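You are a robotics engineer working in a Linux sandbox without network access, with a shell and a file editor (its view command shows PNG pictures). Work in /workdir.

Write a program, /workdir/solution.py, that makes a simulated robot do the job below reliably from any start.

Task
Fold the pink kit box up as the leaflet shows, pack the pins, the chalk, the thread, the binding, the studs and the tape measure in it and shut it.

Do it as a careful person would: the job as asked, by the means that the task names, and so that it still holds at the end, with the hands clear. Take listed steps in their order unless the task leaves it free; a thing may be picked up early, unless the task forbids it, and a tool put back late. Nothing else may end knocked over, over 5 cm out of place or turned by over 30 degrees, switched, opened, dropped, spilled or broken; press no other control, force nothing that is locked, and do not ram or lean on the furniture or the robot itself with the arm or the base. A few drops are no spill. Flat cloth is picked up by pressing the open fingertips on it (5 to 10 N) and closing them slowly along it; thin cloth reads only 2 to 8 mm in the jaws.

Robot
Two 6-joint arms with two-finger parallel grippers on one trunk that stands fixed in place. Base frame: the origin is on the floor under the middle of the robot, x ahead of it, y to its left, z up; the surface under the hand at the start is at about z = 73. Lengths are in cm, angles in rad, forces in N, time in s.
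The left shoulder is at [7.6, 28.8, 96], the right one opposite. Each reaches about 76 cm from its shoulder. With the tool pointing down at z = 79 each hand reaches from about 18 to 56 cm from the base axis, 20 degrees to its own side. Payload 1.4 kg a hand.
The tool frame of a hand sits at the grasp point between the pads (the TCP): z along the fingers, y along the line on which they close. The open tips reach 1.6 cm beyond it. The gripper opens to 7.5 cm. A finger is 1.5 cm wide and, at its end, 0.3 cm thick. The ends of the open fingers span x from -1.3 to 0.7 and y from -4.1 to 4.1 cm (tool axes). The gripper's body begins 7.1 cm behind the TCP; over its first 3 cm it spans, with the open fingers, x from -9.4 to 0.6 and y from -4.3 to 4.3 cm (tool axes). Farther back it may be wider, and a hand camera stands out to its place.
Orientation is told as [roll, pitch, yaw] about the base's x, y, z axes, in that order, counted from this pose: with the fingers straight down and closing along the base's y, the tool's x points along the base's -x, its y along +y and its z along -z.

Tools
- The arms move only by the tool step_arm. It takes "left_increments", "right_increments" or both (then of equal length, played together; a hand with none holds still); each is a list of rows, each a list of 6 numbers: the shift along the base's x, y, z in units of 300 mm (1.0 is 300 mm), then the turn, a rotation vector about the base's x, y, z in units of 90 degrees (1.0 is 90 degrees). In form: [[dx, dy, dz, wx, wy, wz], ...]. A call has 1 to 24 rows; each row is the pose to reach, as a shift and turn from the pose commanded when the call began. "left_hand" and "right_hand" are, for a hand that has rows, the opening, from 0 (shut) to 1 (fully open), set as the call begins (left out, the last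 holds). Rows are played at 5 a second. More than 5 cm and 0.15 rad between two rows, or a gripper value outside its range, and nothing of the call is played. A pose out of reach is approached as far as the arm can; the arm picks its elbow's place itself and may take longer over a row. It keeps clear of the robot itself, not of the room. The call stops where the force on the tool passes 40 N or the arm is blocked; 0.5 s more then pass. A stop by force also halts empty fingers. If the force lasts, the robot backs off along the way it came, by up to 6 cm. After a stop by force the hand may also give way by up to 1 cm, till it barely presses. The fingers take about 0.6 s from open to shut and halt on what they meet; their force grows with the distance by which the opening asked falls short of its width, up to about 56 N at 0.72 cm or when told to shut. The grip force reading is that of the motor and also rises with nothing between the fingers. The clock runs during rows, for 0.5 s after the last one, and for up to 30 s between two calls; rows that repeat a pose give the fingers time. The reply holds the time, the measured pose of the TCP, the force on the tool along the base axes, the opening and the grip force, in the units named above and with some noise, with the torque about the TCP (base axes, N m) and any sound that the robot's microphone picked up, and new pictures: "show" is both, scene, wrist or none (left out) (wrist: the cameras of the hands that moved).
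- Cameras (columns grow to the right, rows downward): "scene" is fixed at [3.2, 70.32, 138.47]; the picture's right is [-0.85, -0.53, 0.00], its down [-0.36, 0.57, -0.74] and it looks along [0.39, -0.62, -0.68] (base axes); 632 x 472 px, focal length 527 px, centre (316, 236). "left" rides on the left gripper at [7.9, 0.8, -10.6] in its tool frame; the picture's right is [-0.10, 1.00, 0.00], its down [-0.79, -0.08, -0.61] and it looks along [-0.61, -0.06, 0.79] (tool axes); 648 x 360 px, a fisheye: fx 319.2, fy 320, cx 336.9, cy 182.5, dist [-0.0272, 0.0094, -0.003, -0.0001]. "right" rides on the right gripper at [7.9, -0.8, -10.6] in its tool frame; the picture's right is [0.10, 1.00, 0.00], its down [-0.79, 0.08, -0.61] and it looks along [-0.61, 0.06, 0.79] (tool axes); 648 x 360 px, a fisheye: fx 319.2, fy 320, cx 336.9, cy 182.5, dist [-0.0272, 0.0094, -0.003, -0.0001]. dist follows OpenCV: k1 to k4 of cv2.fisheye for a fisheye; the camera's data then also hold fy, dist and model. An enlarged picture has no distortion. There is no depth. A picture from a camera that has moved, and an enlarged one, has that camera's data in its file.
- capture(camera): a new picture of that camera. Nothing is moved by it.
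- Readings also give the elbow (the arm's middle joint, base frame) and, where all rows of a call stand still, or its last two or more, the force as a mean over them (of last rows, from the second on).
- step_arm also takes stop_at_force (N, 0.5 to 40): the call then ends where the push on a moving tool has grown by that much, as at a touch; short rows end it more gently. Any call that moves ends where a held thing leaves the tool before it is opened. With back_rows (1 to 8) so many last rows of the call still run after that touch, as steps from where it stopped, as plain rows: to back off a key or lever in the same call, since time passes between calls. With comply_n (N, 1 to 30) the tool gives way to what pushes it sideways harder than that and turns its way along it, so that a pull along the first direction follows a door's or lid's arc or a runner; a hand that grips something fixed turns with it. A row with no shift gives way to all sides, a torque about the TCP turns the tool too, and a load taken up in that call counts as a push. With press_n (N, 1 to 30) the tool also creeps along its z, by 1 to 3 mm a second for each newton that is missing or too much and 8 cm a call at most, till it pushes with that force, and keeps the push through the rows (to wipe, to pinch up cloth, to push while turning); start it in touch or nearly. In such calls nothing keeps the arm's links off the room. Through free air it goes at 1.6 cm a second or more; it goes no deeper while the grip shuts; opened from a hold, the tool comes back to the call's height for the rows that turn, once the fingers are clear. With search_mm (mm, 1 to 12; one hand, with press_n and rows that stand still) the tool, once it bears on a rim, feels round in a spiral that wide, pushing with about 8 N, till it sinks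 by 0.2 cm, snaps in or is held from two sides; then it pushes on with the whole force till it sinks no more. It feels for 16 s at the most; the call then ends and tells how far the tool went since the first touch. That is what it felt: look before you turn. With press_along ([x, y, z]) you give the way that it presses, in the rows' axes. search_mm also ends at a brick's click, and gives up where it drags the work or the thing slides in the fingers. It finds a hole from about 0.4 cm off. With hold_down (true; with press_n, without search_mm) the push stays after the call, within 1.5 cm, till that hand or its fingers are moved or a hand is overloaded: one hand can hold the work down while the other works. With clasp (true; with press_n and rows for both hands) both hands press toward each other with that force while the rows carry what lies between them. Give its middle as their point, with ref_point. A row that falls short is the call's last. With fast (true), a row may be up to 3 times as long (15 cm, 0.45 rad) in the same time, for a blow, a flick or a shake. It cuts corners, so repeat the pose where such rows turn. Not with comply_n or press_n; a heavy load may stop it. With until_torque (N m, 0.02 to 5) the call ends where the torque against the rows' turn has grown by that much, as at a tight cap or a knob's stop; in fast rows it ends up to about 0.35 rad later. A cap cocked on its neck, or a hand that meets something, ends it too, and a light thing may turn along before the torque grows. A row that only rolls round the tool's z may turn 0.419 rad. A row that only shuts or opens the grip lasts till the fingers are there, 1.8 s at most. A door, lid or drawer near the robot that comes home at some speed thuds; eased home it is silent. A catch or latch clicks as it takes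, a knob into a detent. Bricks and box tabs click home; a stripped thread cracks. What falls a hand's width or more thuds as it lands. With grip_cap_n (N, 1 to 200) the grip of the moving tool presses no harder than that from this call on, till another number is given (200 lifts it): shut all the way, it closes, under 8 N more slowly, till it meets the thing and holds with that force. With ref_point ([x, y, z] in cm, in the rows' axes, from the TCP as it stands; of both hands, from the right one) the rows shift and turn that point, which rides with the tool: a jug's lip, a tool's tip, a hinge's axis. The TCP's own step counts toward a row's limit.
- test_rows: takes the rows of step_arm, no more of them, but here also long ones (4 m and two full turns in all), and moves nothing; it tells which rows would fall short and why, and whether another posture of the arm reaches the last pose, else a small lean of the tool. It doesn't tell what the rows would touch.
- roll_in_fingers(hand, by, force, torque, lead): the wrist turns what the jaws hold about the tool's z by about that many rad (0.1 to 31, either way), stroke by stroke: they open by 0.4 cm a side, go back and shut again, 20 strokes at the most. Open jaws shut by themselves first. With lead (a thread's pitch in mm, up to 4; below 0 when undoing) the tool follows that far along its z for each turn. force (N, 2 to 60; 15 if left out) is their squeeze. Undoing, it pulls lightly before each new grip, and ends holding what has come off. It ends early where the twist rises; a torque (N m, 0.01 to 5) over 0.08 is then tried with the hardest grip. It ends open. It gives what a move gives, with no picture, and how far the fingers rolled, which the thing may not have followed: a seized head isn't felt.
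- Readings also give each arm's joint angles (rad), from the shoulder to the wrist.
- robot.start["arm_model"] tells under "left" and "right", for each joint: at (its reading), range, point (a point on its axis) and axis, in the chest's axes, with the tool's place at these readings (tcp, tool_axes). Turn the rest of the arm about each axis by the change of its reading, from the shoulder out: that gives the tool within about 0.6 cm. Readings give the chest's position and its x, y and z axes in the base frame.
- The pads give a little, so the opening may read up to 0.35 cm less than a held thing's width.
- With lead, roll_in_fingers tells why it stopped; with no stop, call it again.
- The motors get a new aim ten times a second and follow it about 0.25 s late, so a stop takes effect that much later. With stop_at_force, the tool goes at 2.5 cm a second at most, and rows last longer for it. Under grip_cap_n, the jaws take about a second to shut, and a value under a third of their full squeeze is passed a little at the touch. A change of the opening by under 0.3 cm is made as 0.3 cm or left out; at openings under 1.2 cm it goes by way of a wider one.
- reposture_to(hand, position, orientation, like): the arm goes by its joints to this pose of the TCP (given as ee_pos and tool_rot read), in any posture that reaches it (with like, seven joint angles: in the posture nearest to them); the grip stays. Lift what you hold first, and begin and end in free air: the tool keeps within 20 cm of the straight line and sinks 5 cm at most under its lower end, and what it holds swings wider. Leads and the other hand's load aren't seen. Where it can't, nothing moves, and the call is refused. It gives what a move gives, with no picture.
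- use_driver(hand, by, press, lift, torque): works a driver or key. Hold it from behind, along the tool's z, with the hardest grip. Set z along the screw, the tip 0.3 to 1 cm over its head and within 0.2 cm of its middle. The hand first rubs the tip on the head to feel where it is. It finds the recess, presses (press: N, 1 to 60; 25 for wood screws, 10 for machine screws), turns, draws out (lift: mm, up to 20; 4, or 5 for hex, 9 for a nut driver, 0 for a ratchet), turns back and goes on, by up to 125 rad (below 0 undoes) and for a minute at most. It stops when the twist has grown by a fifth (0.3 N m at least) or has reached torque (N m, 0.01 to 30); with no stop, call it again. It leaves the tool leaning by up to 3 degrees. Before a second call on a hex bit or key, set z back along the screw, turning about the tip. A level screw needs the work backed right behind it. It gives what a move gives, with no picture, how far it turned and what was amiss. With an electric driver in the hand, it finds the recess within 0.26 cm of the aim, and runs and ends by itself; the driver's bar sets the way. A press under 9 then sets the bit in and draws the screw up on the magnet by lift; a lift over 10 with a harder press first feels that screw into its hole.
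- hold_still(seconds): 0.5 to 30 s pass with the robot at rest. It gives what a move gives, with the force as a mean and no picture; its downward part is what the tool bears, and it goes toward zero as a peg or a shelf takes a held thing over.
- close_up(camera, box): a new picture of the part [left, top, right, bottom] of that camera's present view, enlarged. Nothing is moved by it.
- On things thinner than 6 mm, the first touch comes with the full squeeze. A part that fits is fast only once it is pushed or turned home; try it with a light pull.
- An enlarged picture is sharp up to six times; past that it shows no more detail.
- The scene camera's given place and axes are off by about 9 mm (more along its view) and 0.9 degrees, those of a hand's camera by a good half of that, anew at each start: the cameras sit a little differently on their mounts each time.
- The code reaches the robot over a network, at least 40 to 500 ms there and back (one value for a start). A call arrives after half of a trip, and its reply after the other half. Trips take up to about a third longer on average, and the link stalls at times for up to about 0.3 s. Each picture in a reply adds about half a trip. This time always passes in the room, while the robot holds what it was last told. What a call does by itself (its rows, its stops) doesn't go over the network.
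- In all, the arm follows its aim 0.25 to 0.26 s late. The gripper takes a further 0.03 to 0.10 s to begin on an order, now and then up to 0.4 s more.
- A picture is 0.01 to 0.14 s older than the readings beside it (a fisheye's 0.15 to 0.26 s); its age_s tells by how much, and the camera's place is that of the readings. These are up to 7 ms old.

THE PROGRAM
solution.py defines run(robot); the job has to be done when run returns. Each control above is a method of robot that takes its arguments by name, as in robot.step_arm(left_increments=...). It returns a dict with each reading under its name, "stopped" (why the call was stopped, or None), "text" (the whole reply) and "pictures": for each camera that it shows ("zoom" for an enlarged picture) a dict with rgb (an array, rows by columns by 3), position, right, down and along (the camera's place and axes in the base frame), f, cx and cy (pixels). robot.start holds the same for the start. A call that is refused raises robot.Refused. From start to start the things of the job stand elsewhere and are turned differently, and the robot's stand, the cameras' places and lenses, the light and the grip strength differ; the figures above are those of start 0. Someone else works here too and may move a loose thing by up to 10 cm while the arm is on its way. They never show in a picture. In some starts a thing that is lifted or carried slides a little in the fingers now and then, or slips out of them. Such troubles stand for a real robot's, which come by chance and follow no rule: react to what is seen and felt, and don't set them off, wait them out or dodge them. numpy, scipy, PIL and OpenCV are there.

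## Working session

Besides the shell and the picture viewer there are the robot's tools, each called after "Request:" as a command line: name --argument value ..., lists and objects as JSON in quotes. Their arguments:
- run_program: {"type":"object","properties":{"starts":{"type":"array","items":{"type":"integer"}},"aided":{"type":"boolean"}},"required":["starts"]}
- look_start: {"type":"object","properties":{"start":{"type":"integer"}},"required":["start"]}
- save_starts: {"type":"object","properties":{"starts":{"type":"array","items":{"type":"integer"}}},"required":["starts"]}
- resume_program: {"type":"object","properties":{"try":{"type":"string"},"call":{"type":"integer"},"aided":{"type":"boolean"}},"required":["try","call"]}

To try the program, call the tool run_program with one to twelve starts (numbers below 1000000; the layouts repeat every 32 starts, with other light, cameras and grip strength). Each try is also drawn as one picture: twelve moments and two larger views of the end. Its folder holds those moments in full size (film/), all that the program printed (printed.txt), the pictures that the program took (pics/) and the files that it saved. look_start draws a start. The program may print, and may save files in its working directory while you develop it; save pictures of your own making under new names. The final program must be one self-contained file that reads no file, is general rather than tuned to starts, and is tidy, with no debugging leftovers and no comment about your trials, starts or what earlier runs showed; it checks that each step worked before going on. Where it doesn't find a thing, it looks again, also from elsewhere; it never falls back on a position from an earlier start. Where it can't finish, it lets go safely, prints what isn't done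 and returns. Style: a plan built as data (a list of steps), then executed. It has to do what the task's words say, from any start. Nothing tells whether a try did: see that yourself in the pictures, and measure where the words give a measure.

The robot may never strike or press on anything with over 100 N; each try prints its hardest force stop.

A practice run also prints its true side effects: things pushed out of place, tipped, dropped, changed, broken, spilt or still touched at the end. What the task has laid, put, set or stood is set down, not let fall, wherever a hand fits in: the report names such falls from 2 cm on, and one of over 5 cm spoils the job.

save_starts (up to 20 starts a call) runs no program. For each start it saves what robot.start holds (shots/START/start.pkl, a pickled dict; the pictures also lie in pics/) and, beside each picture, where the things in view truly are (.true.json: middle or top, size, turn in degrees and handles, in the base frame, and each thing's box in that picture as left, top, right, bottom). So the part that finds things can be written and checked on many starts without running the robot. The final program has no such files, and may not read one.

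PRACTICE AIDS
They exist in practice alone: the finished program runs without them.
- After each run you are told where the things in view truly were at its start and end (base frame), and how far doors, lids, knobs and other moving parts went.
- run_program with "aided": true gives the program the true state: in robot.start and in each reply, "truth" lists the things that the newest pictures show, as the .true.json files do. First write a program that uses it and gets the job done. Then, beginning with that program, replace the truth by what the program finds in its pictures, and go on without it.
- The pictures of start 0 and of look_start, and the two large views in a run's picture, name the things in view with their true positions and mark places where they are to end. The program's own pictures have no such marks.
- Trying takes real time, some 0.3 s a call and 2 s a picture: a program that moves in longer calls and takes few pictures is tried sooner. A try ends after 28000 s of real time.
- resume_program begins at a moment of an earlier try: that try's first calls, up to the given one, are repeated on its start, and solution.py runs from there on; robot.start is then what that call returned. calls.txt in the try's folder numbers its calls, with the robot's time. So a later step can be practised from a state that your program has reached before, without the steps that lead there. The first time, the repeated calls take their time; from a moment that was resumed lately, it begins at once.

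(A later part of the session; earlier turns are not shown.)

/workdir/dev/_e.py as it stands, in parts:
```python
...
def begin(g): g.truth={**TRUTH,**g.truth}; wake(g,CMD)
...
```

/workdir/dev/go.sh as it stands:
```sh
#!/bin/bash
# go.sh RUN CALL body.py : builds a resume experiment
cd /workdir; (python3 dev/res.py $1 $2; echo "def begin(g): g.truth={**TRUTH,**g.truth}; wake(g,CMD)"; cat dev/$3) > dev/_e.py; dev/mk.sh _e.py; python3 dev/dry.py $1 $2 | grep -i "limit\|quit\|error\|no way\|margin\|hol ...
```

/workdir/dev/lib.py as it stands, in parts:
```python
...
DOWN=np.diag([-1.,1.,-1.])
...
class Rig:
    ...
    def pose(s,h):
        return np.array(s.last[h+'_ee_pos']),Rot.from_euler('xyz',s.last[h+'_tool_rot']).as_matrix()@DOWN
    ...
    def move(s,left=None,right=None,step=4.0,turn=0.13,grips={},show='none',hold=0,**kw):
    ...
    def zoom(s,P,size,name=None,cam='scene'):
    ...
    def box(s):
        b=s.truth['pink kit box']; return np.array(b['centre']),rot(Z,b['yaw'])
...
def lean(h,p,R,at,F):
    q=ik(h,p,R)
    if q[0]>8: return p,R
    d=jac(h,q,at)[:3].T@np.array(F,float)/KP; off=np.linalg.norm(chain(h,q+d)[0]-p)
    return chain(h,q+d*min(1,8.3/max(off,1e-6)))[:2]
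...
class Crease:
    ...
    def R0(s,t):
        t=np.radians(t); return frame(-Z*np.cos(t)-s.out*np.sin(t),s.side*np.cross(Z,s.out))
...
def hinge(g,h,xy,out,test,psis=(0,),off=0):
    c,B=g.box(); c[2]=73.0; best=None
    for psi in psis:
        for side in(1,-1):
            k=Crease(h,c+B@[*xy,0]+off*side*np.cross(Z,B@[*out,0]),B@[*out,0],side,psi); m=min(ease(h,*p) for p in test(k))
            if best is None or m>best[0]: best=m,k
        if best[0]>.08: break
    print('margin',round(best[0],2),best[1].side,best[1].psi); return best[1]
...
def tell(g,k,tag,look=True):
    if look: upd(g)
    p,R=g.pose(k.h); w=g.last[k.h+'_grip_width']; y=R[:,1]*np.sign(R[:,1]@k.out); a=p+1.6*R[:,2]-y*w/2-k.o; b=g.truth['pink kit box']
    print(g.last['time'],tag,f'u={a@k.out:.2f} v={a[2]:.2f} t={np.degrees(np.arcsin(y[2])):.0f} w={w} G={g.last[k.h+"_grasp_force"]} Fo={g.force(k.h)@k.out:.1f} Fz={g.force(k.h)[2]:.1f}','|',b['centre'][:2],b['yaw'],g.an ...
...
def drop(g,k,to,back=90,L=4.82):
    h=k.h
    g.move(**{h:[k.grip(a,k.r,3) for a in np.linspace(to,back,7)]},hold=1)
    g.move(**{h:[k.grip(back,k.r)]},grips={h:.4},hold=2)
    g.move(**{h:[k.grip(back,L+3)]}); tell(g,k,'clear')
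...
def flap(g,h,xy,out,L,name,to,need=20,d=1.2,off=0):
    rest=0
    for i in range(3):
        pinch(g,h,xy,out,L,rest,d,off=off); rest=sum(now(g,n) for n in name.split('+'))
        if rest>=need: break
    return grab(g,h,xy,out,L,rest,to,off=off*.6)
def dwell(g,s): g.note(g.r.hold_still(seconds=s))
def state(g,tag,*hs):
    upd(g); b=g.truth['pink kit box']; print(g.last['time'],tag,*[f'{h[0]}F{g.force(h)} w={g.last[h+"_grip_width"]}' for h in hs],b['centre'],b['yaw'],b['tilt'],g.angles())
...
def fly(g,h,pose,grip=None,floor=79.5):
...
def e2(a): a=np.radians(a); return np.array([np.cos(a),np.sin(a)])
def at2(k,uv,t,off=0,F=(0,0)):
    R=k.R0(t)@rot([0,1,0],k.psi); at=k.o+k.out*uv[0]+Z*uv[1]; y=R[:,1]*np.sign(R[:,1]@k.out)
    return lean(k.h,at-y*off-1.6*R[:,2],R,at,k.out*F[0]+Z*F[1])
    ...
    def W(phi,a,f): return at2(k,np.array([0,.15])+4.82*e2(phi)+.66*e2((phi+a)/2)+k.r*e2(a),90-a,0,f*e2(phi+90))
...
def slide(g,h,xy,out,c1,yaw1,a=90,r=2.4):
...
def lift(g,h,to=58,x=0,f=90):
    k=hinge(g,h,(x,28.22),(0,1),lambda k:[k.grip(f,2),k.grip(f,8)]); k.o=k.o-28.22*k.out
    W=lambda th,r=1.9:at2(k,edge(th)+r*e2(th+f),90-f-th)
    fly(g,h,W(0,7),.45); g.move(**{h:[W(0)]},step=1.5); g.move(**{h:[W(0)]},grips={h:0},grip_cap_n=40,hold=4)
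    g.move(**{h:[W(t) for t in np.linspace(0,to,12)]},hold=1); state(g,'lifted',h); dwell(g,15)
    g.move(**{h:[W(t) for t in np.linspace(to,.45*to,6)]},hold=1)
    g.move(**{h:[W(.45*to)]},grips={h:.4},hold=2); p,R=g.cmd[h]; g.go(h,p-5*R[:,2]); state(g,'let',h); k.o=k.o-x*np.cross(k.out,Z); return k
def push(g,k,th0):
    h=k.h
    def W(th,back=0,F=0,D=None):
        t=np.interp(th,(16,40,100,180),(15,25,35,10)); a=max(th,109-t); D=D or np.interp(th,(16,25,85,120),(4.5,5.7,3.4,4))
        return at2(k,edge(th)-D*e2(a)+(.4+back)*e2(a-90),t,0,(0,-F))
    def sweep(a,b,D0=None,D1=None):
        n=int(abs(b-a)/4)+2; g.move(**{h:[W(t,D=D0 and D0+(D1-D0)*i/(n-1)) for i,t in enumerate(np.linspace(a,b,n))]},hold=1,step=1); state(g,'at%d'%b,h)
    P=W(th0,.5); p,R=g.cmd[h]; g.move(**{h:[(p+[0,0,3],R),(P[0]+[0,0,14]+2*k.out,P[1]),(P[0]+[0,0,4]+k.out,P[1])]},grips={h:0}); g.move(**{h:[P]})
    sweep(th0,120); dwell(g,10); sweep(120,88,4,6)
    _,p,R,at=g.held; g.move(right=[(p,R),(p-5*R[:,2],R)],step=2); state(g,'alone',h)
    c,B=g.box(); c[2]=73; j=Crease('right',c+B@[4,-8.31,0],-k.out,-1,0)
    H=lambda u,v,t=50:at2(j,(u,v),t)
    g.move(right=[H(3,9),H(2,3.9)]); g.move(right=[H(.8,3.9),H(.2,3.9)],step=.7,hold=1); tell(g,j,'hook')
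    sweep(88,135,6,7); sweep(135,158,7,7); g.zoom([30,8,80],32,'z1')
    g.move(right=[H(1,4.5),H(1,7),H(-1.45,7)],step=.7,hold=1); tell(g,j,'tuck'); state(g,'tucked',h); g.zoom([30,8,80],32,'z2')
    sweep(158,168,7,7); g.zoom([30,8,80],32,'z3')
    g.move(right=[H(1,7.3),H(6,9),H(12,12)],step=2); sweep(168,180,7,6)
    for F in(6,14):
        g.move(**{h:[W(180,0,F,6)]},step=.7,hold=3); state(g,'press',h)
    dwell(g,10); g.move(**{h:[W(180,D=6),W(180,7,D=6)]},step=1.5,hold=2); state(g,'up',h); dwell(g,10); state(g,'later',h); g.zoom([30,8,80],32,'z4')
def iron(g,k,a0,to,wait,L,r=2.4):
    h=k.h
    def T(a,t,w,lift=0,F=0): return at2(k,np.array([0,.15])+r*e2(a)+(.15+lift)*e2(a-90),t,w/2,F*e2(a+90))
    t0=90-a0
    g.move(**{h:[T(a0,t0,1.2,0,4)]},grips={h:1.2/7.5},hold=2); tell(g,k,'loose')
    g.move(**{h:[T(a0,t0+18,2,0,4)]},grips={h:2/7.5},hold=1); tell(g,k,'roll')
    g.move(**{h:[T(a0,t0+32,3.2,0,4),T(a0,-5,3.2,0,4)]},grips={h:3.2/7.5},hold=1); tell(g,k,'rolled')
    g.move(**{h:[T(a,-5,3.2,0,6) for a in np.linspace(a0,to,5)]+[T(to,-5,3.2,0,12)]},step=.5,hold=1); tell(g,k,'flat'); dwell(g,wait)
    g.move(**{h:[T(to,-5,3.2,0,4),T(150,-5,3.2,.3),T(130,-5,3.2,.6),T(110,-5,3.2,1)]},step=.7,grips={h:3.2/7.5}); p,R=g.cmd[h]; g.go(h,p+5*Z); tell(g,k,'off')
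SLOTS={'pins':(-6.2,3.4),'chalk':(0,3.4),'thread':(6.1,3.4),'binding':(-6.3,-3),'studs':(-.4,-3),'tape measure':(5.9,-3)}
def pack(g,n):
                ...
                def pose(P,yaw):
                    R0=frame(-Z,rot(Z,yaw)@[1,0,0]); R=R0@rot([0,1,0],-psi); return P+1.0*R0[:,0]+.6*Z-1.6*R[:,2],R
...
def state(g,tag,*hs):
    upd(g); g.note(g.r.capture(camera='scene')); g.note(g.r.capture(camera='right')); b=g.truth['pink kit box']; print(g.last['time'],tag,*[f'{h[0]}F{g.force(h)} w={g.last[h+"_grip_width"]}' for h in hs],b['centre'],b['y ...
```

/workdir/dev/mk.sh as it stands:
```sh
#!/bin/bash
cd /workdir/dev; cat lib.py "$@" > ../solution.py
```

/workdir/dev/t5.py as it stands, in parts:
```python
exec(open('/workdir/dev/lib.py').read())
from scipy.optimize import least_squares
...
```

```bash
cd /workdir; for f in e14 e17 e19 e20 e21 e23 e24 e25 res dry tile vis r3; do echo "#### $f"; cat dev/$f.py; done; ls runs | tail -5; cat runs/057*/printed.txt
```

```text
#### e14
def main(g):
    g.go('right',[25,-38,100.],DOWN)
    k=flap(g,'left',(-10.65,0),(-1,0),4.82,'left side',146); dwell(g,25); carry(g,k,146,(40,16),-115,85)
    k=flap(g,'left',(10.65,0),(1,0),4.82,'right side',146); dwell(g,25); carry(g,k,146,(38,27),-175,85)
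    holder(g,'right',(0,18),60,25,0)
    ear(g,'left',1,-1,now(g,'right side')); ear(g,'left',-1,-1,now(g,'left side'))
    unhold(g); g.zoom([38,30,75],45,'z0')
#### e17
# 101 200.9 s capture
# log time 200.8
CMD= {'left': ([26.0541, 26.337, 82.5099], [[-0.070755, 0.992404, 0.100639], [0.982379, 0.086824, -0.165507], [-0.172987, 0.087156, -0.98106]]), 'right': ([25.0, -38.0, 100.0], [[-1.0, -0.0, 0.0], [0.0, 1.0, 0.0], [0.0, 0.0, -1.0]])}
def main(g):
    wake(g,CMD); g.truth['left side']=dict(now=80)
    hold_at(g,'right',(0,13),16,[(np.array([29,31,77.]),DOWN),(np.array([46,32,77.]),DOWN)])
    ear(g,'left',1,-1,86); ear(g,'left',-1,-1,80)
    unhold(g); print('EARS DONE',g.last['time'])
    k=flap(g,'left',(0,-13.64),(0,-1),4.62,'inner wall+wall top',50,d=.4,off=3.6); print('GRABBED',g.last['time'])
    o=k.o-k.out*5.48; hold_at(g,'right',(0,4.5),18,[(o+[0,0,8],k.R0(-10)),(o-k.out*1.7+[0,0,3],k.R0(0))]); print('HELD',g.last['time'])
    raise_front(g,k); roll_over(g,k); unhold(g)
#### e19
# 169 349.0 s capture
# log time 348.9
CMD= {'left': ([34.2924, 42.784, 75.3046], [[-0.990686, -0.094091, 0.098429], [-0.134455, 0.790216, -0.597897], [-0.021524, -0.605562, -0.795507]]), 'right': ([38.4189, 13.7495, 83.8455], [[-0.836516, 0.482963, 0.258819], [0.5, 0.866025, 0.0], [-0.224144, 0.12941, -0.965926]])}
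TRUTH= {'pink kit box': {'centre': [39.2, 25.3, 73.1], 'yaw': -171.0, 'tilt': 0}, 'pins': {'centre': [40.3, -15.1, 74.8], 'yaw': -32.0, 'tilt': 0}, 'inside': {'yaw': -171.0}, 'chalk': {'centre': [42.8, -28.0, 74.7], 'yaw': -42.0, 'tilt': 0}, 'thread': {'centre': [29.7, -29.7, 74.8], 'yaw': -28.0, 'tilt': 0}, 'binding': {'centre': [37.5, -35.3, 74.8], 'yaw': -39.0, 'tilt': 0}, 'studs': {'centre': [48.1, -20.7, 74.8], 'yaw': -36.0, 'tilt': 0}, 'tape measure': {'centre': [35.2, -22.5, 74.8], 'yaw': -36.0, 'tilt': 0}, 'right side': {'centre': [26.9, 25.8, 75.6], 'now': 86.4}, 'right front ear': {'centre': [30.2, 31.7, 75.7], 'now': 90.1}, 'right back ear': {'centre': [29.9, 13.1, 75.5], 'now': -7.9}, 'front wall': {'centre': [37.5, 35.7, 73.1], 'now': -0.0}, 'back wall': {'centre': [41.0, 14.9, 73.2], 'now': -0.0}, 'wall top': {'centre': [37.1, 38.4, 73.2], 'now': 6.7}, 'inner wall': {'centre': [36.7, 40.4, 74.9], 'now': 38.4}, 'right lid wing': {'centre': [27.4, 4.9, 73.2], 'now': 0.1}, 'left side': {'centre': [48.8, 27.7, 75.6], 'now': 78.4}, 'lid': {'centre': [42.6, 5.0, 73.1], 'now': 0.0}, 'left back ear': {'centre': [51.5, 17.3, 75.5], 'now': -5.5}, 'left lid wing': {'centre': [51.4, 6.8, 73.2], 'now': 0.2}, 'left front ear': {'centre': [45.8, 34.4, 75.8], 'now': 88.0}}
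def main(g):
    g.truth={**TRUTH,**g.truth}; wake(g,CMD)
    c,B=g.box(); c[2]=73; out=B@[0,-1,0]; k=Crease('left',c+B@[0,-13.64,0]+2.16*np.cross(Z,out),out,1,0)
    p,R=g.pose('left'); k.r=np.linalg.norm(p+1.6*R[:,2]-k.o); print('r',k.r)
    o=k.o-k.out*5.48; hold_at(g,'right',(0,4.5),18,[(o+[0,0,8],k.R0(-10)),(o-k.out*1.7+[0,0,3],k.R0(0))]); state(g,'HELD','right')
    raise_front(g,k); roll_over(g,k); unhold(g)
#### e20
def main(g):
    begin(g); g.only=('wall','side')
    c,B=g.box(); c[2]=73; out=B@[0,-1,0]; k=Crease('left',c+B@[0,-8.16,0]+5*np.cross(Z,out),out,1,0)
    roll_over(g,k)
    p,R=g.pose('right'); g.held='right',p,R,p; unhold(g); state(g,'end')
#### e21
def main(g):
    begin(g); g.only=('back ear','lid','back wall')
    ear(g,'left',1,1,89,r=4.0,hold=(-7,30)); ear(g,'left',-1,1,89,r=4.0,hold=(7,30))
    fly(g,'right',(np.array([28,-30,92.]),DOWN))
    slide(g,'left',(10.65,3),(1,0),(56,27),-265,89)
    for s,n in((-1,'left'),(1,'right')):
        k=flap(g,'left',(s*10.2,22),(s,0),4.0,n+' lid wing',157,d=1.0); dwell(g,20); state(g,'dwelt'); drop(g,k,157,92,4.0)
#### e23
def main(g):
    begin(g); g.only=('lid','back wall')
    slide(g,'left',(-10.65,-1),(-1,0),(37,14),0,89)
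    k=flap(g,'left',(0,28.22),(0,1),3.92,'lid flap',158,d=1.0,off=3.5); dwell(g,25); state(g,'dwelt'); drop(g,k,158,94,3.92)
    g.zoom([37,25,75],45,'z0')
#### e24
def main(g):
    begin(g); g.only=('lid','back wall')
    slide(g,'left',(0,-7.85),(0,-1),(30,7),-12); fly(g,'left',(np.array([30,35,90.]),DOWN))
    for n in SLOTS: pack(g,n)
    g.zoom([37,14,76],30,'z0')
    wallgrip(g,'right',(2,-7.85),(0,-1),(0,),r=2.4,F=5); state(g,'holder','right')
    k=lift(g,'left'); push(g,k,max(25,now(g,'lid')+now(g,'back wall')))
#### e25
def main(g):
    begin(g); g.only=('lid','back wall')
    c,B=g.box(); c[2]=73; at=c+B@[-.4,-2.8,2.1]; j=Crease('right',at,B@[0,-1,0],-1,0); R=j.R0(28); p=at-1.6*R[:,2]
    g.move(right=[(p+6*Z,R)],grips={'right':0}); g.move(right=[(p+1.2*Z,R)]); g.move(right=[(p+.2*Z,R),lean('right',p,R,at,[0,0,-10])],step=.6,hold=1); g.held='right',p,R,at
    k=lift(g,'left',56,0,90); push(g,k,16)
#### res
# usage: res.py RUN CALL -> prints python snippet with the commanded poses and last truth at that call
import sys,glob,pickle,re,numpy as np
d=glob.glob('/workdir/runs/'+sys.argv[1]+'*')[0]; n=int(sys.argv[2])
L=open(d+'/calls.txt').read().split('\n'); l=[x for x in L if re.match(r'\s*%d\b'%n,x)][0]; print('#',l[:100])
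t=float(re.search(r'([\d.]+) s',l).group(1)) if re.search(r'([\d.]+) s',l) else None
log=pickle.load(open(d+'/log.pkl','rb')); e=[x for x in log if x[1]['time']<=t+.11][-1]
print('# log time',e[1]['time']); print('CMD=',{h:(np.round(p,4).tolist(),np.round(R,6).tolist()) for h,(p,R) in e[0].items()})
if len(e)>2: print('TRUTH=',{k:{a:b for a,b in v.items() if a in('centre','yaw','tilt','now')} for k,v in e[2].items() if 'goal' not in k})
#### dry
# kinematic dry run of solution.py: dry.py RUN CALL  (truth frozen at that moment)
import sys,glob,pickle,re,time,os,numpy as np
ns={}; exec(open('/workdir/solution.py').read(),ns); Rot=ns['Rot']; DOWN=ns['DOWN']; os.chdir('/tmp')
d=glob.glob('/workdir/runs/'+sys.argv[1]+'*')[0]; n=int(sys.argv[2])
l=[x for x in open(d+'/calls.txt') if re.match(r'\s*%d\b'%n,x)][0]; t=float(re.search(r'([\d.]+) s',l).group(1))
log=pickle.load(open(d+'/log.pkl','rb')); e=[x for x in log if x[1]['time']<=t+.11][-1]
class Fake:
    Refused=Exception
    def __init__(s): s.cmd={h:e[0][h] for h in('left','right')}; s.start=s.rep(); s.start['truth']=[dict(v,name=k) for k,v in e[2].items()] if len(e)>2 else eval(sys.argv[3])
    def rep(s):
        r=dict(e[1]); r.pop('truth',0); r.update(text='',stopped=None,pictures={c:dict(rgb=np.zeros((9,9,3),'u1'),position=np.zeros(3),right=np.ones(3),down=np.ones(3),along=np.ones(3),f=1,cx=1,cy=1) for c in('scene','zoom')})
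        for h,(p,R) in s.cmd.items(): r[h+'_ee_pos']=p; r[h+'_tool_rot']=Rot.from_matrix(R@DOWN).as_euler('xyz')
        return r
    def step_arm(s,**k):
        for h in s.cmd:
            if h+'_increments' in k: v=np.array(k[h+'_increments'][-1]); p,R=s.cmd[h]; s.cmd[h]=p+30*v[:3],Rot.from_rotvec(v[3:]*np.pi/2).as_matrix()@R
        return s.rep()
    def __getattr__(s,n): return lambda **k:s.rep()
t0=time.time(); ns['run'](Fake()); print('cpu',round(time.time()-t0,1))
#### tile
import sys,glob
from PIL import Image,ImageDraw
d=sorted(glob.glob('/workdir/runs/*'))[-1] if len(sys.argv)<2 or sys.argv[1]=='-' else glob.glob('/workdir/runs/'+sys.argv[1]+'*')[0]
pat=sys.argv[2] if len(sys.argv)>2 else 'z*.png'
cols=int(sys.argv[3]) if len(sys.argv)>3 else 3
w=int(sys.argv[4]) if len(sys.argv)>4 else 500
fs=sorted(glob.glob(d+'/'+pat))
if len(sys.argv)>5: fs=eval('fs['+sys.argv[5]+']')
ims=[Image.open(f) for f in fs]
ims=[i.resize((w,int(i.height*w/i.width))) for i in ims]
h=max(i.height for i in ims)
W=Image.new('RGB',(cols*w,h*((len(ims)+cols-1)//cols)))
for i,m in enumerate(ims):
    ImageDraw.Draw(m).text((3,3),fs[i].split('/')[-1][:-4],fill=(0,255,0))
    W.paste(m,((i%cols)*w,(i//cols)*h))
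W.save('/tmp/a.png'); print(d,len(fs))
#### vis
def project(cam,P):
    q=P-cam['position']; x,y,z=q@cam['right'],q@cam['down'],q@cam['along']
    if cam.get('model')=='fisheye':
        r=np.hypot(x,y)+1e-9; t=np.arctan2(r,z); k=cam['dist']; t2=t*t
        s=t*(1+t2*(k[0]+t2*(k[1]+t2*(k[2]+t2*k[3]))))/r
        s=np.where(t<1.15,s,1e3)
        return np.stack([cam['cx']+cam['f']*x*s,cam['cy']+cam['fy']*y*s],-1)
    z=np.maximum(z,1e-3)
    return np.stack([cam['cx']+cam['f']*x/z,cam['cy']+cam['f']*y/z],-1)
HALF=[(0,-18.26),(4.1,-18.26),(4.28,-18.55),(7.48,-18.55),(7.66,-18.26),(10.15,-18.26),(10.35,-13.8),(14.35,-13.8),(15.29,-11.75),(15.29,-7.85),(15.47,-7.85),(15.47,7.85),(15.28,7.85),(15.28,11.35),(14.28,13.33),(10.95,13.33),(10.9,13.67),(11.79,14.12),(12.61,15.04),(13.41,16.27),(14.22,17.96),(14.22,25.95),(10.33,27.48),(10.27,28.22),(9.72,28.24),(8.58,32.14),(0,32.14)]
OUTLINE=np.array(HALF[1:-1]+[(-x,y) for x,y in HALF[-2:0:-1]])
def samples(poly,step=.5):
    P,N=[],[]
    for a,b in zip(poly,np.roll(poly,-1,0)):
        L=np.linalg.norm(b-a)
        if L<1.2: continue
        d=(b-a)/L
        for t in np.linspace(.3,L-.3,max(1,int(L/step))): P.append(a+d*t); N.append([d[1],-d[0]])
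    return np.array(P),np.array(N)
def chroma(rgb):
    f=np.log(cv2.GaussianBlur(rgb.astype('f4'),(0,0),.7)+6)
    return f[...,0]-f[...,1],f[...,2]-f[...,1]
def moved(cam,x,about):
    R=Rot.from_rotvec(x[3:]).as_matrix(); c=dict(cam)
    c['position']=about+R@(cam['position']-about)+x[:3]
    for k in('right','down','along'): c[k]=R@cam[k]
    return c
#### r3
from lib import *
exec(open('vis.py').read())
import glob,sys
from scipy.optimize import least_squares
from scipy.ndimage import map_coordinates
def fit(cam,c,B,tcp,dbg=None):
    a,b=chroma(cam['rgb']); sc=b+0.6*a
    p,n=samples(OUTLINE); P=np.c_[p,np.full(len(p),.15)]@B.T+c; N=np.c_[n,np.zeros(len(p))]@B.T
    x=np.zeros(6)
    for W in(40,25,12,6,4,4):
        cm=moved(cam,x,tcp); u=project(cm,P); t=project(cm,P+.1*np.cross(Z,N))-u; nn=np.c_[t[:,1],-t[:,0]]; nn/=np.linalg.norm(nn,axis=1)[:,None]+1e-9
        nn*=np.sign(((project(cm,P+.1*N)-u)*nn).sum(1))[:,None]
        s=np.arange(-W-3,W+3.1,.5); Q=u[:,None]+nn[:,None]*s[None,:,None]
        f=lambda im:map_coordinates(im,[Q[...,1],Q[...,0]],order=1,cval=np.nan)
        S,A,Bb=f(sc),f(a),f(b)
        gr=S[:,3:-9]*0+S[:,4:-8]-S[:,8:-4]
        ok=(A[:,:-12]>.28)&(Bb[:,:-12]>-.15)&(Bb[:,12:]<-.22)
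        gr=np.where(ok&np.isfinite(gr),gr,0); k=gr.argmax(1); good=gr.max(1)>.15
        m=Q[np.arange(len(k)),k+6]
        def res(x): return np.r_[((project(moved(cam,x,tcp),P[good])-m[good])*nn[good]).sum(1),x[:3]/3,x[3:]/.2]
        r=least_squares(res,x,loss='cauchy',f_scale=max(.5,W/8)); x=r.x
    if dbg is not None:
        im=cam['rgb'].copy()
        for q in project(moved(cam,x,tcp),P): cv2.circle(im,(int(q[0]),int(q[1])),1,(0,255,0),-1)
        for q in project(cam,P): cv2.circle(im,(int(q[0]),int(q[1])),1,(0,0,255),-1)
        dbg.append(im)
    return x,good.sum(),np.median(abs(r.fun))
if __name__=='__main__':
    d=sorted(glob.glob('/workdir/runs/*'))[-1]
    out,c,B=pickle.load(open(d+'/ww.pkl','rb')); dbg=[]
    for r in out:
        tcp=np.array(r['left_ee_pos']); x,n,e=fit(r['pictures']['left'],c,B,tcp,dbg); print(tcp,'dp',x[:3],'dr',np.degrees(x[3:]),n,round(e,2))
    Image.fromarray(np.vstack([np.hstack(dbg[i:i+3]) for i in(0,3,6)])).resize((1458,810)).save('/tmp/a.png')
053_start28
054_start28
055_start28
056_start28
057_start28
wake [array([0.16, 0.22, 0.14]), array([0.02, 0.25, 0.67])]
margin 0.75 1 0
1002.6 lifted lF[-1.   2.5 -1.1] w=0.22 [30.6, 8.2, 73.1] -12.0 0 rlw=93 l=13 llw=93 lf=91
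1023.1 let lF[-1.3  1.6 -2.6] w=3.02 [30.5, 8.3, 73.1] -12.0 0 rlw=93? llw=93? lf=90
1039.2 at120 lF[5.3 0.4 0.5] w=0.0 [30.5, 8.3, 73.1] -12.0 0 rlw=93 l=25 llw=93? lf=90
1053.0 at88 lF[-2.   0.5  0.2] w=0.0 [30.5, 8.3, 73.1] -12.0 0 rlw=93 l=16 llw=93 lf=90
1055.3 alone lF[-2.2  0.5  0. ] w=0.0 [30.5, 8.3, 73.1] -12.0 0 rlw=93 l=16 llw=93 lf=90
1058.7 hook u=0.35 v=3.98 t=-50 w=0.0 G=13.2 Fo=1.5 Fz=1.9 | [30.5, 8.3] -12.0 bw=73 rlw=93 l=16 llw=93 lf=90
1062.3 at135 lF[-1.2  2.6  2.1] w=0.0 [30.4, 8.0, 73.1] -12.0 0 bw=91 rlw=93 l=36 llw=93 lf=90
1064.9 at158 lF[-0.8  1.2  2.2] w=0.0 [30.4, 8.0, 73.1] -12.0 0 bw=90 rlw=93 l=59 llw=93 lf=90
1068.5 tuck u=-1.35 v=7.04 t=-50 w=0.0 G=13.0 Fo=1.6 Fz=0.8 | [30.4, 8.0] -12.0 bw=90 rlw=93 l=59 llw=93 lf=90
1068.5 tucked lF[-1.2  0.   1.8] w=0.0 [30.4, 8.0, 73.1] -12.0 0 bw=90 rlw=93 l=59 llw=93 lf=90
1071.1 at168 lF[-2.7  3.8  5.8] w=0.0 [30.4, 8.0, 73.1] -12.0 0 bw=90 rlw=93 l=66 llw=93 lf=87
1076.2 at180 lF[-2.   2.4  3.7] w=0.0 [30.4, 8.0, 73.1] -12.0 0 bw=91 rlw=93 l=82 llw=93 lf=61
1078.2 press lF[-1.37  1.76  7.7 ] w=0.0 [30.4, 8.0, 73.1] -12.0 0 bw=90 rlw=93 l=84 llw=93 lf=50
1080.4 press lF[-1.07  1.57 13.55] w=0.0 [30.4, 8.0, 73.1] -12.0 0 bw=90 rlw=93 l=86 llw=93 lf=32
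1094.0 up lF[ 0.06  0.13 -1.78] w=0.0 [30.4, 7.9, 73.1] -12.0 0 bw=81 rlw=93 l=61 llw=93 lf=49
1105.0 later lF[ 0.09  0.34 -0.83] w=0.0 [30.4, 7.9, 73.1] -12.0 0 bw=81 rlw=93 l=61 llw=93 lf=49
```

View /workdir/start0/pics/000_scene.png

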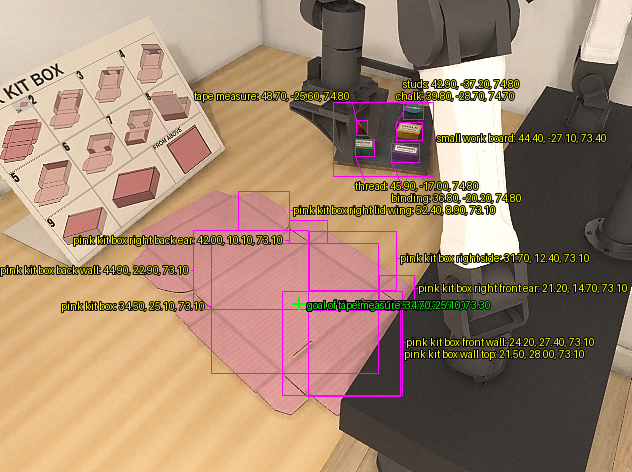

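```bash
cd /workdir; python3 - <<'E'
s=open('dev/lib.py').read()
a=s.index("    sweep(88,135,6,7); sweep(135,158,7,7)"); b=s.index("    for F in(6,14):")
s=s[:a]+"""    sweep(88,135,6,7); sweep(135,158,7,7)
    g.move(right=[H(.8,4.5),H(.6,6.3)],step=.7,hold=1); sweep(158,175,7,7); g.zoom([30,8,80],32,'z1')
    g.move(right=[H(-.6,6.3)],step=.4,hold=1); state(g,'tuck1',h)
    g.move(right=[H(-1.5,6.3)],step=.4,hold=1); tell(g,j,'tuck'); state(g,'tucked',h); g.zoom([30,8,80],32,'z2')
    sweep(175,180,7,7); g.zoom([30,8,80],32,'z3')
    g.move(right=[H(1,6.6),H(6,9),H(12,12)],step=2); state(g,'out',h)
"""+s[b:]
open('dev/lib.py','w').write(s)
E
dev/go.sh 049 497 e25.py
```

```text
margin 0.75 1 0
cpu 0.2
```

Request:
resume_program --try "049_start28" --call 497 --aided true

```text
start 28: the program ran to its end; ended at 1109 s after 96 calls; force stops 0; side effects: kit box lid is still touched; picture: runs/058_start28/film.png
truly, at the start (base frame, cm): pink kit box middle [32.7, 8.0, 73.1], turned -87.0 degrees; pins middle [40.3, -15.1, 74.8], turned -32.0 degrees; pink kit box inside top [32.9, 8.1, 73.3], turned -87.0 degrees; chalk middle [42.8, -28.0, 74.7], turned -42.0 degrees; thread middle [29.7, -29.7, 74.8], turned -28.0 degrees; binding middle [37.5, -35.3, 74.8], turned -39.0 degrees; studs middle [48.1, -20.7, 74.8], turned -36.0 degrees; tape measure middle [35.2, -22.5, 74.8], turned -36.0 degrees; pink kit box front wall middle [22.2, 7.4, 73.1], turned to -0.0 degrees (shut 90.0, open 0.0); pink kit box right front ear middle [22.8, -5.6, 73.1], turned to -0.0 degrees (shut 90.0, open 0.0); small work board middle [38.9, -25.2, 73.4], turned -36.0 degrees; pink kit box right side middle [33.5, -5.0, 73.1], turned to 0.0 degrees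 (shut 90.0, open 0.0); pink kit box wall top middle [19.4, 7.3, 73.1], turned to -0.0 degrees (shut 90.0, open 0.0); pink kit box inner wall middle [16.7, 7.1, 73.1], turned to -0.0 degrees (shut 90.0, open 0.0); pink kit box back wall middle [43.3, 8.7, 73.1], turned to -0.0 degrees (shut 90.0, open 0.0); pink kit box right back ear middle [44.0, -4.4, 73.1], turned to 0.0 degrees (shut 90.0, open 0.0)
truly, at the end (base frame, cm): pink kit box middle [30.4, 7.8, 73.1], turned -12.0 degrees; pins middle [25.2, 12.1, 74.2], turned 78.0 degrees; chalk middle [31.4, 10.9, 74.1], turned 78.0 degrees; thread middle [37.2, 9.7, 74.2], turned 78.0 degrees; binding middle [24.1, 6.4, 74.2], turned 78.0 degrees; studs middle [29.7, 4.8, 74.2], turned 78.0 degrees; tape measure middle [35.9, 3.4, 74.2], turned 78.0 degrees; pink kit box lid middle [31.0, 10.5, 82.5], turned to 61.4 degrees (shut 90.0, open 0.0); pink kit box lid flap middle [29.5, 3.4, 85.6], turned to 90.5 degrees (shut 90.0, open 0.0); pink kit box left lid wing middle [20.8, 11.3, 81.3], turned to 93.3 degrees (shut 90.0, open 0.0); pink kit box right lid wing middle [40.6, 7.1, 81.3], turned to 92.9 degrees (shut 90.0, open 0.0); pink kit box wall top middle [28.8, 0.2, 78.0], turned to 75.7 degrees (shut 90.0, open 0.0); pink kit box inner wall middle [28.8, 0.5, 75.8], turned to 103.2 degrees (shut 90.0, open 0.0); pink kit box back wall middle [32.2, 16.2, 75.5], turned to 81.4 degrees (shut 90.0, open 0.0); pink kit box front wall middle [28.7, -0.2, 75.6], turned to 89.6 degrees (shut 90.0, open 0.0); pink kit box left side middle [20.0, 10.0, 75.6], turned to 89.9 degrees (shut 90.0, open 0.0)
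truly, parts that move: pink kit box front wall turns from 90 (shut) to 0 (open) degrees: -0 at the start, -0 to 89.6 on the way, 89.6 at the end; pink kit box right front ear turns from 90 (shut) to 0 (open) degrees: -0 at the start, -0 to 89.6 on the way, 89.6 at the end; pink kit box right side turns from 90 (shut) to 0 (open) degrees: 0 at the start, 0 to 89.6 on the way, 89.6 at the end; pink kit box wall top turns from 90 (shut) to 0 (open) degrees: -0 at the start, -0 to 75.9 on the way, 75.7 at the end; pink kit box inner wall turns from 90 (shut) to 0 (open) degrees: -0 at the start, -0 to 103.2 on the way, 103.2 at the end; pink kit box back wall turns from 90 (shut) to 0 (open) degrees: -0 at the start, -0 to 90.6 on the way, 81.4 at the end; pink kit box right back ear turns from 90 (shut) to 0 (open) degrees: 0 at the start, 0 to 92.6 on the way, 89 at the end; pink kit box left front ear turns from 90 (shut) to 0 (open) degrees: 89.6 at the start, 89.6 to 89.6 on the way, 89.6 at the end
wake [array([0.16, 0.22, 0.14]), array([0.02, 0.25, 0.67])]
margin 0.75 1 0
1002.6 lifted lF[-2.1  3.1 -1.1] w=0.21 [30.5, 8.2, 73.1] -12.0 0 rlw=93 l=13 llw=93 lf=90
1023.0 let lF[-1.5  1.1 -1.9] w=3.01 [30.5, 8.3, 73.1] -12.0 0 rlw=93? llw=93? lf=90
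1039.2 at120 lF[0.9 1.4 1.6] w=0.0 [30.5, 8.2, 73.1] -12.0 0 rlw=93 l=24 llw=93? lf=90
1053.0 at88 lF[-1.8 -0.5 -0.6] w=0.0 [30.5, 8.2, 73.1] -12.0 0 rlw=93 l=15 llw=93 lf=90
1055.3 alone lF[-1.5  0.1  0.1] w=0.0 [30.5, 8.2, 73.1] -12.0 0 rlw=93 l=15 llw=93 lf=90
1058.8 hook u=0.37 v=4.01 t=-50 w=0.0 G=13.4 Fo=0.9 Fz=1.3 | [30.5, 8.2] -12.0 bw=73 rlw=93 l=15 llw=93 lf=90
1062.4 at135 lF[2.2 0.8 1.9] w=0.0 [30.4, 7.9, 73.1] -12.0 0 bw=91 rlw=93 l=36 llw=93 lf=90
1065.0 at158 lF[-1.2  0.6  1.7] w=0.0 [30.4, 7.9, 73.1] -12.0 0 bw=90 rlw=93 l=59 llw=93 lf=90
1069.3 at175 lF[-2.8  2.7  5.3] w=0.0 [30.4, 7.9, 73.1] -12.0 0 bw=90 rlw=93 l=74 llw=93 lf=90
1071.7 tuck1 lF[-2.1  3.1  6. ] w=0.0 [30.4, 7.9, 73.1] -12.0 0 bw=90 rlw=93 l=74 llw=93 lf=90
1073.6 tuck u=-1.01 v=5.96 t=-49 w=0.0 G=13.5 Fo=2.5 Fz=1.9 | [30.4, 7.9] -12.0 bw=88 rlw=93 l=77 llw=93 lf=98
1073.6 tucked lF[-2.8  1.8  3.4] w=0.0 [30.4, 7.9, 73.1] -12.0 0 bw=88 rlw=93 l=77 llw=93 lf=98
1076.0 at180 lF[0.3 0.6 1.6] w=0.0 [30.4, 7.9, 73.1] -12.0 0 bw=87 rlw=93 l=86 llw=93 lf=96
1079.2 out lF[-0.8  1.1  1.5] w=0.0 [30.4, 7.9, 73.1] -12.0 0 bw=87 rlw=93 l=86 llw=93 lf=91
1081.2 press lF[-1.75  1.92  2.69] w=0.0 [30.4, 7.9, 73.1] -12.0 0 bw=89 rlw=93 l=93 llw=93 lf=90
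1083.5 press lF[ 1.1  -0.57 10.06] w=0.0 [30.4, 7.9, 73.1] -12.0 0 bw=90 rlw=93 l=93 llw=93 lf=90
1097.1 up lF[ 0.1   0.76 -2.07] w=0.0 [30.4, 7.8, 73.1] -12.0 0 bw=81 rlw=93 l=61 llw=93 lf=90
1108.1 later lF[ 0.16  0.51 -0.82] w=0.0 [30.4, 7.8, 73.1] -12.0 0 bw=81 rlw=93 l=61 llw=93 lf=90
```

```bash
cd /workdir
tail -22 runs/058*/calls.txt | cut -c1-110
```

```text
572 1079.3 s capture
573 1079.5 s capture
574 1079.6 s capture
575 1081.2 s step_arm
576 1081.3 s capture
577 1081.5 s capture
578 1081.6 s capture
579 1083.5 s step_arm
580 1083.5 s capture
581 1083.7 s capture
582 1083.8 s capture
583 1094.5 s hold_still
584 1097.1 s step_arm
585 1097.2 s capture
586 1097.3 s capture
587 1097.5 s capture
588 1108.1 s hold_still
589 1108.2 s capture
590 1108.3 s capture
591 1108.5 s capture
592 1108.6 s capture
593 1108.8 s close_up
```

```bash
cd /workdir; cat > dev/e26.py <<'E'
def main(g):
    begin(g); g.only=('lid','back wall','wall top')
    p,R=g.cmd['left']; q=g.pose('left')[0]
    for T in(30,90,240):
        for i in range(T//30): dwell(g,30)
        state(g,'held%d'%T,'left')
        g.move(left=[(q+[0,1,7],R)],step=1.5,hold=2); state(g,'up','left'); dwell(g,5); state(g,'later','left')
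        if T==30: g.zoom([30,8,80],32,'z1')
        g.move(left=[(q+[0,0,1],R),(p,R)],step=.7,hold=2)
E
dev/go.sh 058 582 e26.py
```

```text
cpu 0.0
```

Request:
resume_program --try "058_start28" --call 582 --aided true

```text
start 28: the program ran to its end; ended at 1492 s after 54 calls; force stops 0; side effects: kit box lid is still touched; picture: runs/059_start28/film.png
truly, at the start (base frame, cm): pink kit box middle [32.7, 8.0, 73.1], turned -87.0 degrees; pins middle [40.3, -15.1, 74.8], turned -32.0 degrees; pink kit box inside top [32.9, 8.1, 73.3], turned -87.0 degrees; chalk middle [42.8, -28.0, 74.7], turned -42.0 degrees; thread middle [29.7, -29.7, 74.8], turned -28.0 degrees; binding middle [37.5, -35.3, 74.8], turned -39.0 degrees; studs middle [48.1, -20.7, 74.8], turned -36.0 degrees; tape measure middle [35.2, -22.5, 74.8], turned -36.0 degrees; pink kit box front wall middle [22.2, 7.4, 73.1], turned to -0.0 degrees (shut 90.0, open 0.0); pink kit box right front ear middle [22.8, -5.6, 73.1], turned to -0.0 degrees (shut 90.0, open 0.0); small work board middle [38.9, -25.2, 73.4], turned -36.0 degrees; pink kit box right side middle [33.5, -5.0, 73.1], turned to 0.0 degrees (shut 90.0, open 0.0); pink kit box wall top middle [19.4, 7.3, 73.1], turned to -0.0 degrees (shut 90.0, open 0.0); pink kit box inner wall middle [16.7, 7.1, 73.1], turned to -0.0 degrees (shut 90.0, open 0.0); pink kit box back wall middle [43.3, 8.7, 73.1], turned to -0.0 degrees (shut 90.0, open 0.0); pink kit box right back ear middle [44.0, -4.4, 73.1], turned to 0.0 degrees (shut 90.0, open 0.0)
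truly, at the end (base frame, cm): pink kit box middle [30.0, 8.4, 73.1], turned -11.0 degrees; pink kit box lid middle [30.2, 9.1, 77.6], turned to 94.9 degrees (shut 90.0, open 0.0); pink kit box lid flap middle [28.7, 1.7, 75.3], turned to 90.2 degrees (shut 90.0, open 0.0); pink kit box wall top middle [28.5, 0.7, 78.0], turned to 75.2 degrees (shut 90.0, open 0.0); pink kit box inner wall middle [28.6, 1.0, 75.8], turned to 103.7 degrees (shut 90.0, open 0.0); pink kit box back wall middle [31.6, 16.5, 75.6], turned to 87.6 degrees (shut 90.0, open 0.0); pink kit box front wall middle [28.5, 0.3, 75.6], turned to 89.6 degrees (shut 90.0, open 0.0); pink kit box right lid wing middle [40.1, 6.9, 75.8], turned to 90.1 degrees (shut 90.0, open 0.0); pink kit box right side middle [40.5, 6.3, 75.6], turned to 89.7 degrees (shut 90.0, open 0.0); pink kit box left lid wing middle [20.1, 10.8, 75.8], turned to 90.1 degrees (shut 90.0, open 0.0); pink kit box right back ear middle [39.4, 14.5, 75.6], turned to 89.4 degrees (shut 90.0, open 0.0); pink kit box left side middle [19.6, 10.4, 75.6], turned to 89.7 degrees (shut 90.0, open 0.0); pink kit box left back ear middle [23.7, 17.6, 75.6], turned to 89.4 degrees (shut 90.0, open 0.0); small work board middle [38.9, -25.2, 73.4], turned -36.0 degrees
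truly, parts that move: pink kit box front wall turns from 90 (shut) to 0 (open) degrees: -0 at the start, -0 to 89.6 on the way, 89.6 at the end; pink kit box right front ear turns from 90 (shut) to 0 (open) degrees: -0 at the start, -0 to -0 on the way, -0 at the end; pink kit box right side turns from 90 (shut) to 0 (open) degrees: 0 at the start, 0 to 89.7 on the way, 89.7 at the end; pink kit box wall top turns from 90 (shut) to 0 (open) degrees: -0 at the start, -0 to 75.9 on the way, 75.2 at the end; pink kit box inner wall turns from 90 (shut) to 0 (open) degrees: -0 at the start, -0 to 103.7 on the way, 103.7 at the end; pink kit box back wall turns from 90 (shut) to 0 (open) degrees: -0 at the start, -0 to 90.6 on the way, 87.6 at the end; pink kit box right back ear turns from 90 (shut) to 0 (open) degrees: 0 at the start, 0 to 91.5 on the way, 89.4 at the end; pink kit box left front ear turns from 90 (shut) to 0 (open) degrees: 89.6 at the start, 89.6 to 89.6 on the way, 89.6 at the end
wake [array([-0.67,  1.29, -1.79]), array([ 0.1 , -0.06,  0.38])]
1116.1 held30 lF[ 0.82 -0.25  9.81] w=0.0 [30.4, 7.9, 73.1] -12.0 0 bw=90 wt=76 rlw=93? l=93 llw=93 lf=90
1118.7 up lF[-1.04  1.15 -1.77] w=0.0 [30.3, 8.0, 73.1] -12.0 0 bw=81 wt=76 rlw=93 l=61 llw=93 lf=90
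1124.7 later lF[-0.31  0.47 -0.7 ] w=0.0 [30.3, 8.0, 73.1] -12.0 0 bw=81 wt=76 rlw=93 l=61 llw=93 lf=90
1221.1 held90 lF[ 1.39 -0.99  9.81] w=0.0 [30.2, 8.1, 73.1] -12.0 0 bw=88 wt=76 rlw=91 l=95 llw=92 lf=88
1223.8 up lF[ 0.14 -0.22 -1.4 ] w=0.0 [30.2, 8.2, 73.1] -12.0 0 bw=81 wt=76 rlw=91 l=61 llw=92 lf=90
1229.8 later lF[ 0.02  0.07 -0.84] w=0.0 [30.2, 8.2, 73.1] -12.0 0 bw=81 wt=76 rlw=91 l=61 llw=92 lf=90
1478.8 held240 lF[ 0.29 -0.11  9.94] w=0.0 [30.1, 8.2, 73.1] -11.0 0 bw=88 wt=75 rlw=90 l=95 llw=90 lf=88
1481.4 up lF[-0.18 -0.03 -1.28] w=0.0 [30.0, 8.3, 73.1] -11.0 0 bw=82 wt=75 rlw=90 l=62 llw=90 lf=90
1487.4 later lF[-0.08  0.11 -0.94] w=0.0 [30.0, 8.3, 73.1] -11.0 0 bw=82 wt=75 rlw=90 l=62 llw=90 lf=90
```

```bash
cd /workdir
python3 - <<'E'
s=open('dev/lib.py').read()
a=s.index("    sweep(88,135,6,7); sweep(135,158,7,7)"); b=s.index("def iron(")
s=s[:a]+"""    sweep(88,135,6,7); sweep(135,158,7,7)
    g.move(right=[H(4,5),H(10,10)],step=2); sweep(158,174,7,7); dwell(g,15); g.zoom([30,8,80],32,'z1')
    g.move(**{h:[W(t,D=7) for t in np.linspace(174,125,8)]+[W(125,4,D=7)]},step=2); state(g,'sprung',h)
def tuck(g,f0=60,s=2.5,rho=2.7):
    c,B=g.box(); c[2]=73; j=Crease('right',c+B@[1,0,0],B@[0,-1,0],-1,0)
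    k=hinge(g,'left',(0,8.31),(0,1),lambda k:[at2(k,(0,3.8),50),at2(k,(4,8),50)])
    fly(g,'left',at2(k,(4,8),50),0); g.move(left=[at2(k,(2,3.8),50)])
    E=lambda a:e2(90-a); N=lambda a:e2(180-a)
    C=lambda l:np.array([-np.interp(l,(35,70),(9.1,8.4)),4.95])+15.24*E(l)
    U=lambda l:C(l)-s*E(l)+.15*N(l)
    def top(l,t,w,up=0,F=0): return at2(j,U(l)+up*N(l),t,-w/2,-F*N(l))
    def both(l,f):
        a,b=U(l),C(l)+rho*E(l+f)+.15*N(l+f); w=np.linalg.norm(b-a); F=max(0,f-f0)*.8/rho
        return at2(j,b,np.degrees(np.arctan2(a[1]-b[1],b[0]-a[0])),w/2,-F*N(l+f)),w,F*N(l+f)[0]
    p,R=top(28,0,7.5); g.move(right=[(g.cmd['right'][0]*[1,1,0]+(p[2]+6)*Z,g.cmd['right'][1]),(p+6*Z,R),(p,R)],grips={'right':1}); g.zoom([30,8,80],32,'z2')
    g.move(right=[top(l,np.interp(l,(30,68),(0,9)),7.5,0,np.interp(l,(35,68),(0,2.5))) for l in np.linspace(30,68,10)],step=1.5,hold=1); state(g,'captured','right')
    g.move(left=[at2(k,(.8,3.8),50),at2(k,(.2,3.8),50)],step=.6,hold=1); tell(g,k,'stop')
    for l,f in((68,f0),(68,74),(69,86),(70,98),(74,99),(78.5,100)):
        P,w,F=both(l,f); g.move(right=[P],left=[at2(k,(.2,3.8),50,0,(-max(0,F-2),0))],grips={'right':w/7.5},grip_cap_n=200,step=.5,hold=2); tell(g,j,'fold %d %d w%.2f'%(l,f,w),0); tell(g,k,'   stop',0); state(g,'')
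        if l in(70,78.5): g.zoom([30,8,80],32,'z3%d'%l)
    g.move(right=[top(78.5,10,w,0,3)],left=[at2(k,(.2,3.8),50)],step=.5,hold=1); state(g,'let','right')
    g.move(right=[top(l,0,w+2,0,5) for l in(80,84,88,91)]+[top(91,0,w+2,0,10)],grips={'right':(w+2)/7.5},step=.6,hold=3); state(g,'home','right'); dwell(g,10)
    g.move(right=[top(91,0,w+2),top(91,0,w+2,8)],left=[at2(k,(3,5),50),at2(k,(8,10),50)],step=1.5,hold=1); state(g,'up','right')
    for i in range(2): dwell(g,30); state(g,'later')
    g.zoom([30,8,76],32,'z4')
"""+s[b:]
s=s.replace("P=W(th0,.5); p,R=g.cmd[h]","P=W(th0,1.5); p,R=g.cmd[h]")
open('dev/lib.py','w').write(s)
E
cat > dev/e27.py <<'E'
def main(g):
    begin(g); g.only=('lid','back wall','wall top')
    slide(g,'left',(-10.65,-1),(-1,0),(37,14),0,89)
    k=flap(g,'left',(0,28.22),(0,1),3.92,'lid flap',102,d=1.0,off=3.5); dwell(g,20); state(g,'dwelt'); drop(g,k,102,62,3.92)
    slide(g,'left',(-10.65,-1),(-1,0),(30.5,8.2),-12); fly(g,'left',(np.array([30,35,90.]),DOWN))
    for n in SLOTS: pack(g,n)
    state(g,'PACKED')
    c,B=g.box(); c[2]=73; at=c+B@[-.4,-2.8,2.1]; j=Crease('right',at,B@[0,-1,0],-1,0); R=j.R0(28); p=at-1.6*R[:,2]
    g.move(right=[(p+6*Z,R)],grips={'right':0}); g.move(right=[(p+1.2*Z,R)]); g.move(right=[(p+.2*Z,R),lean('right',p,R,at,[0,0,-10])],step=.6,hold=1); g.held='right',p,R,at
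    k=lift(g,'left',66,0,62); push(g,k,20); tuck(g)
E
dev/go.sh 046 371 e27.py
```

```text
margin 0.3 -1 -20
margin 0.62 1 0
margin 0.62 1 0
margin 0.62 1 0
margin 0.19 1 0
margin -0.23 1 30
LIMIT left [20.04 10.22 76.94] [ 0.45  0.34  2.78 -0.11  1.06  1.84] -1.9987630767215139
QUIT
cpu 0.4
```

```bash
cd /workdir; sed -i "s/slide(g,'left',(-10.65,-1),(-1,0),(30.5,8.2),-12)/slide(g,'left',(10.65,-1),(1,0),(30.5,8.2),-12)/" dev/e27.py; dev/go.sh 046 371 e27.py
```

```text
margin 0.3 -1 -20
margin 0.62 1 0
margin 0.62 1 0
margin 0.62 1 0
margin 0.19 1 0
margin 0.61 1 0
pins margin 0.15 0 room 0.5
chalk margin 0.15 0 room 1.4
thread margin 0.13 6 room 0.5
binding margin 0.06 0 room 0.4
studs margin 0.15 0 room 1.9
tape measure margin 0.15 0 room 0.7
margin 0.37 1 0
margin 0.61 1 0
LIMIT right [31.37  7.5  96.87] [0.89 1.   0.37 1.77 1.57 1.1 ] 16.923946046246673
QUIT
cpu 0.8
```

```bash
cd /workdir; python3 - <<'E'
s=open('dev/lib.py').read()
s=s.replace("p,R=top(28,0,7.5); g.move(right=[(g.cmd['right'][0]*[1,1,0]+(p[2]+6)*Z,g.cmd['right'][1]),(p+6*Z,R),(p,R)]","p,R=top(28,15,7.5); g.move(right=[(g.cmd['right'][0]*[1,1,0]+(p[2]+3)*Z,g.cmd['right'][1]),(p+3.5*Z,R),(p,R)]")
s=s.replace("np.interp(l,(30,68),(0,9))","np.interp(l,(30,68),(15,9))")
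open('dev/lib.py','w').write(s)
E
dev/go.sh 046 371 e27.py | tail -4
```

```text
tape measure margin 0.15 0 room 0.7
margin 0.37 1 0
margin 0.61 1 0
cpu 0.8
```

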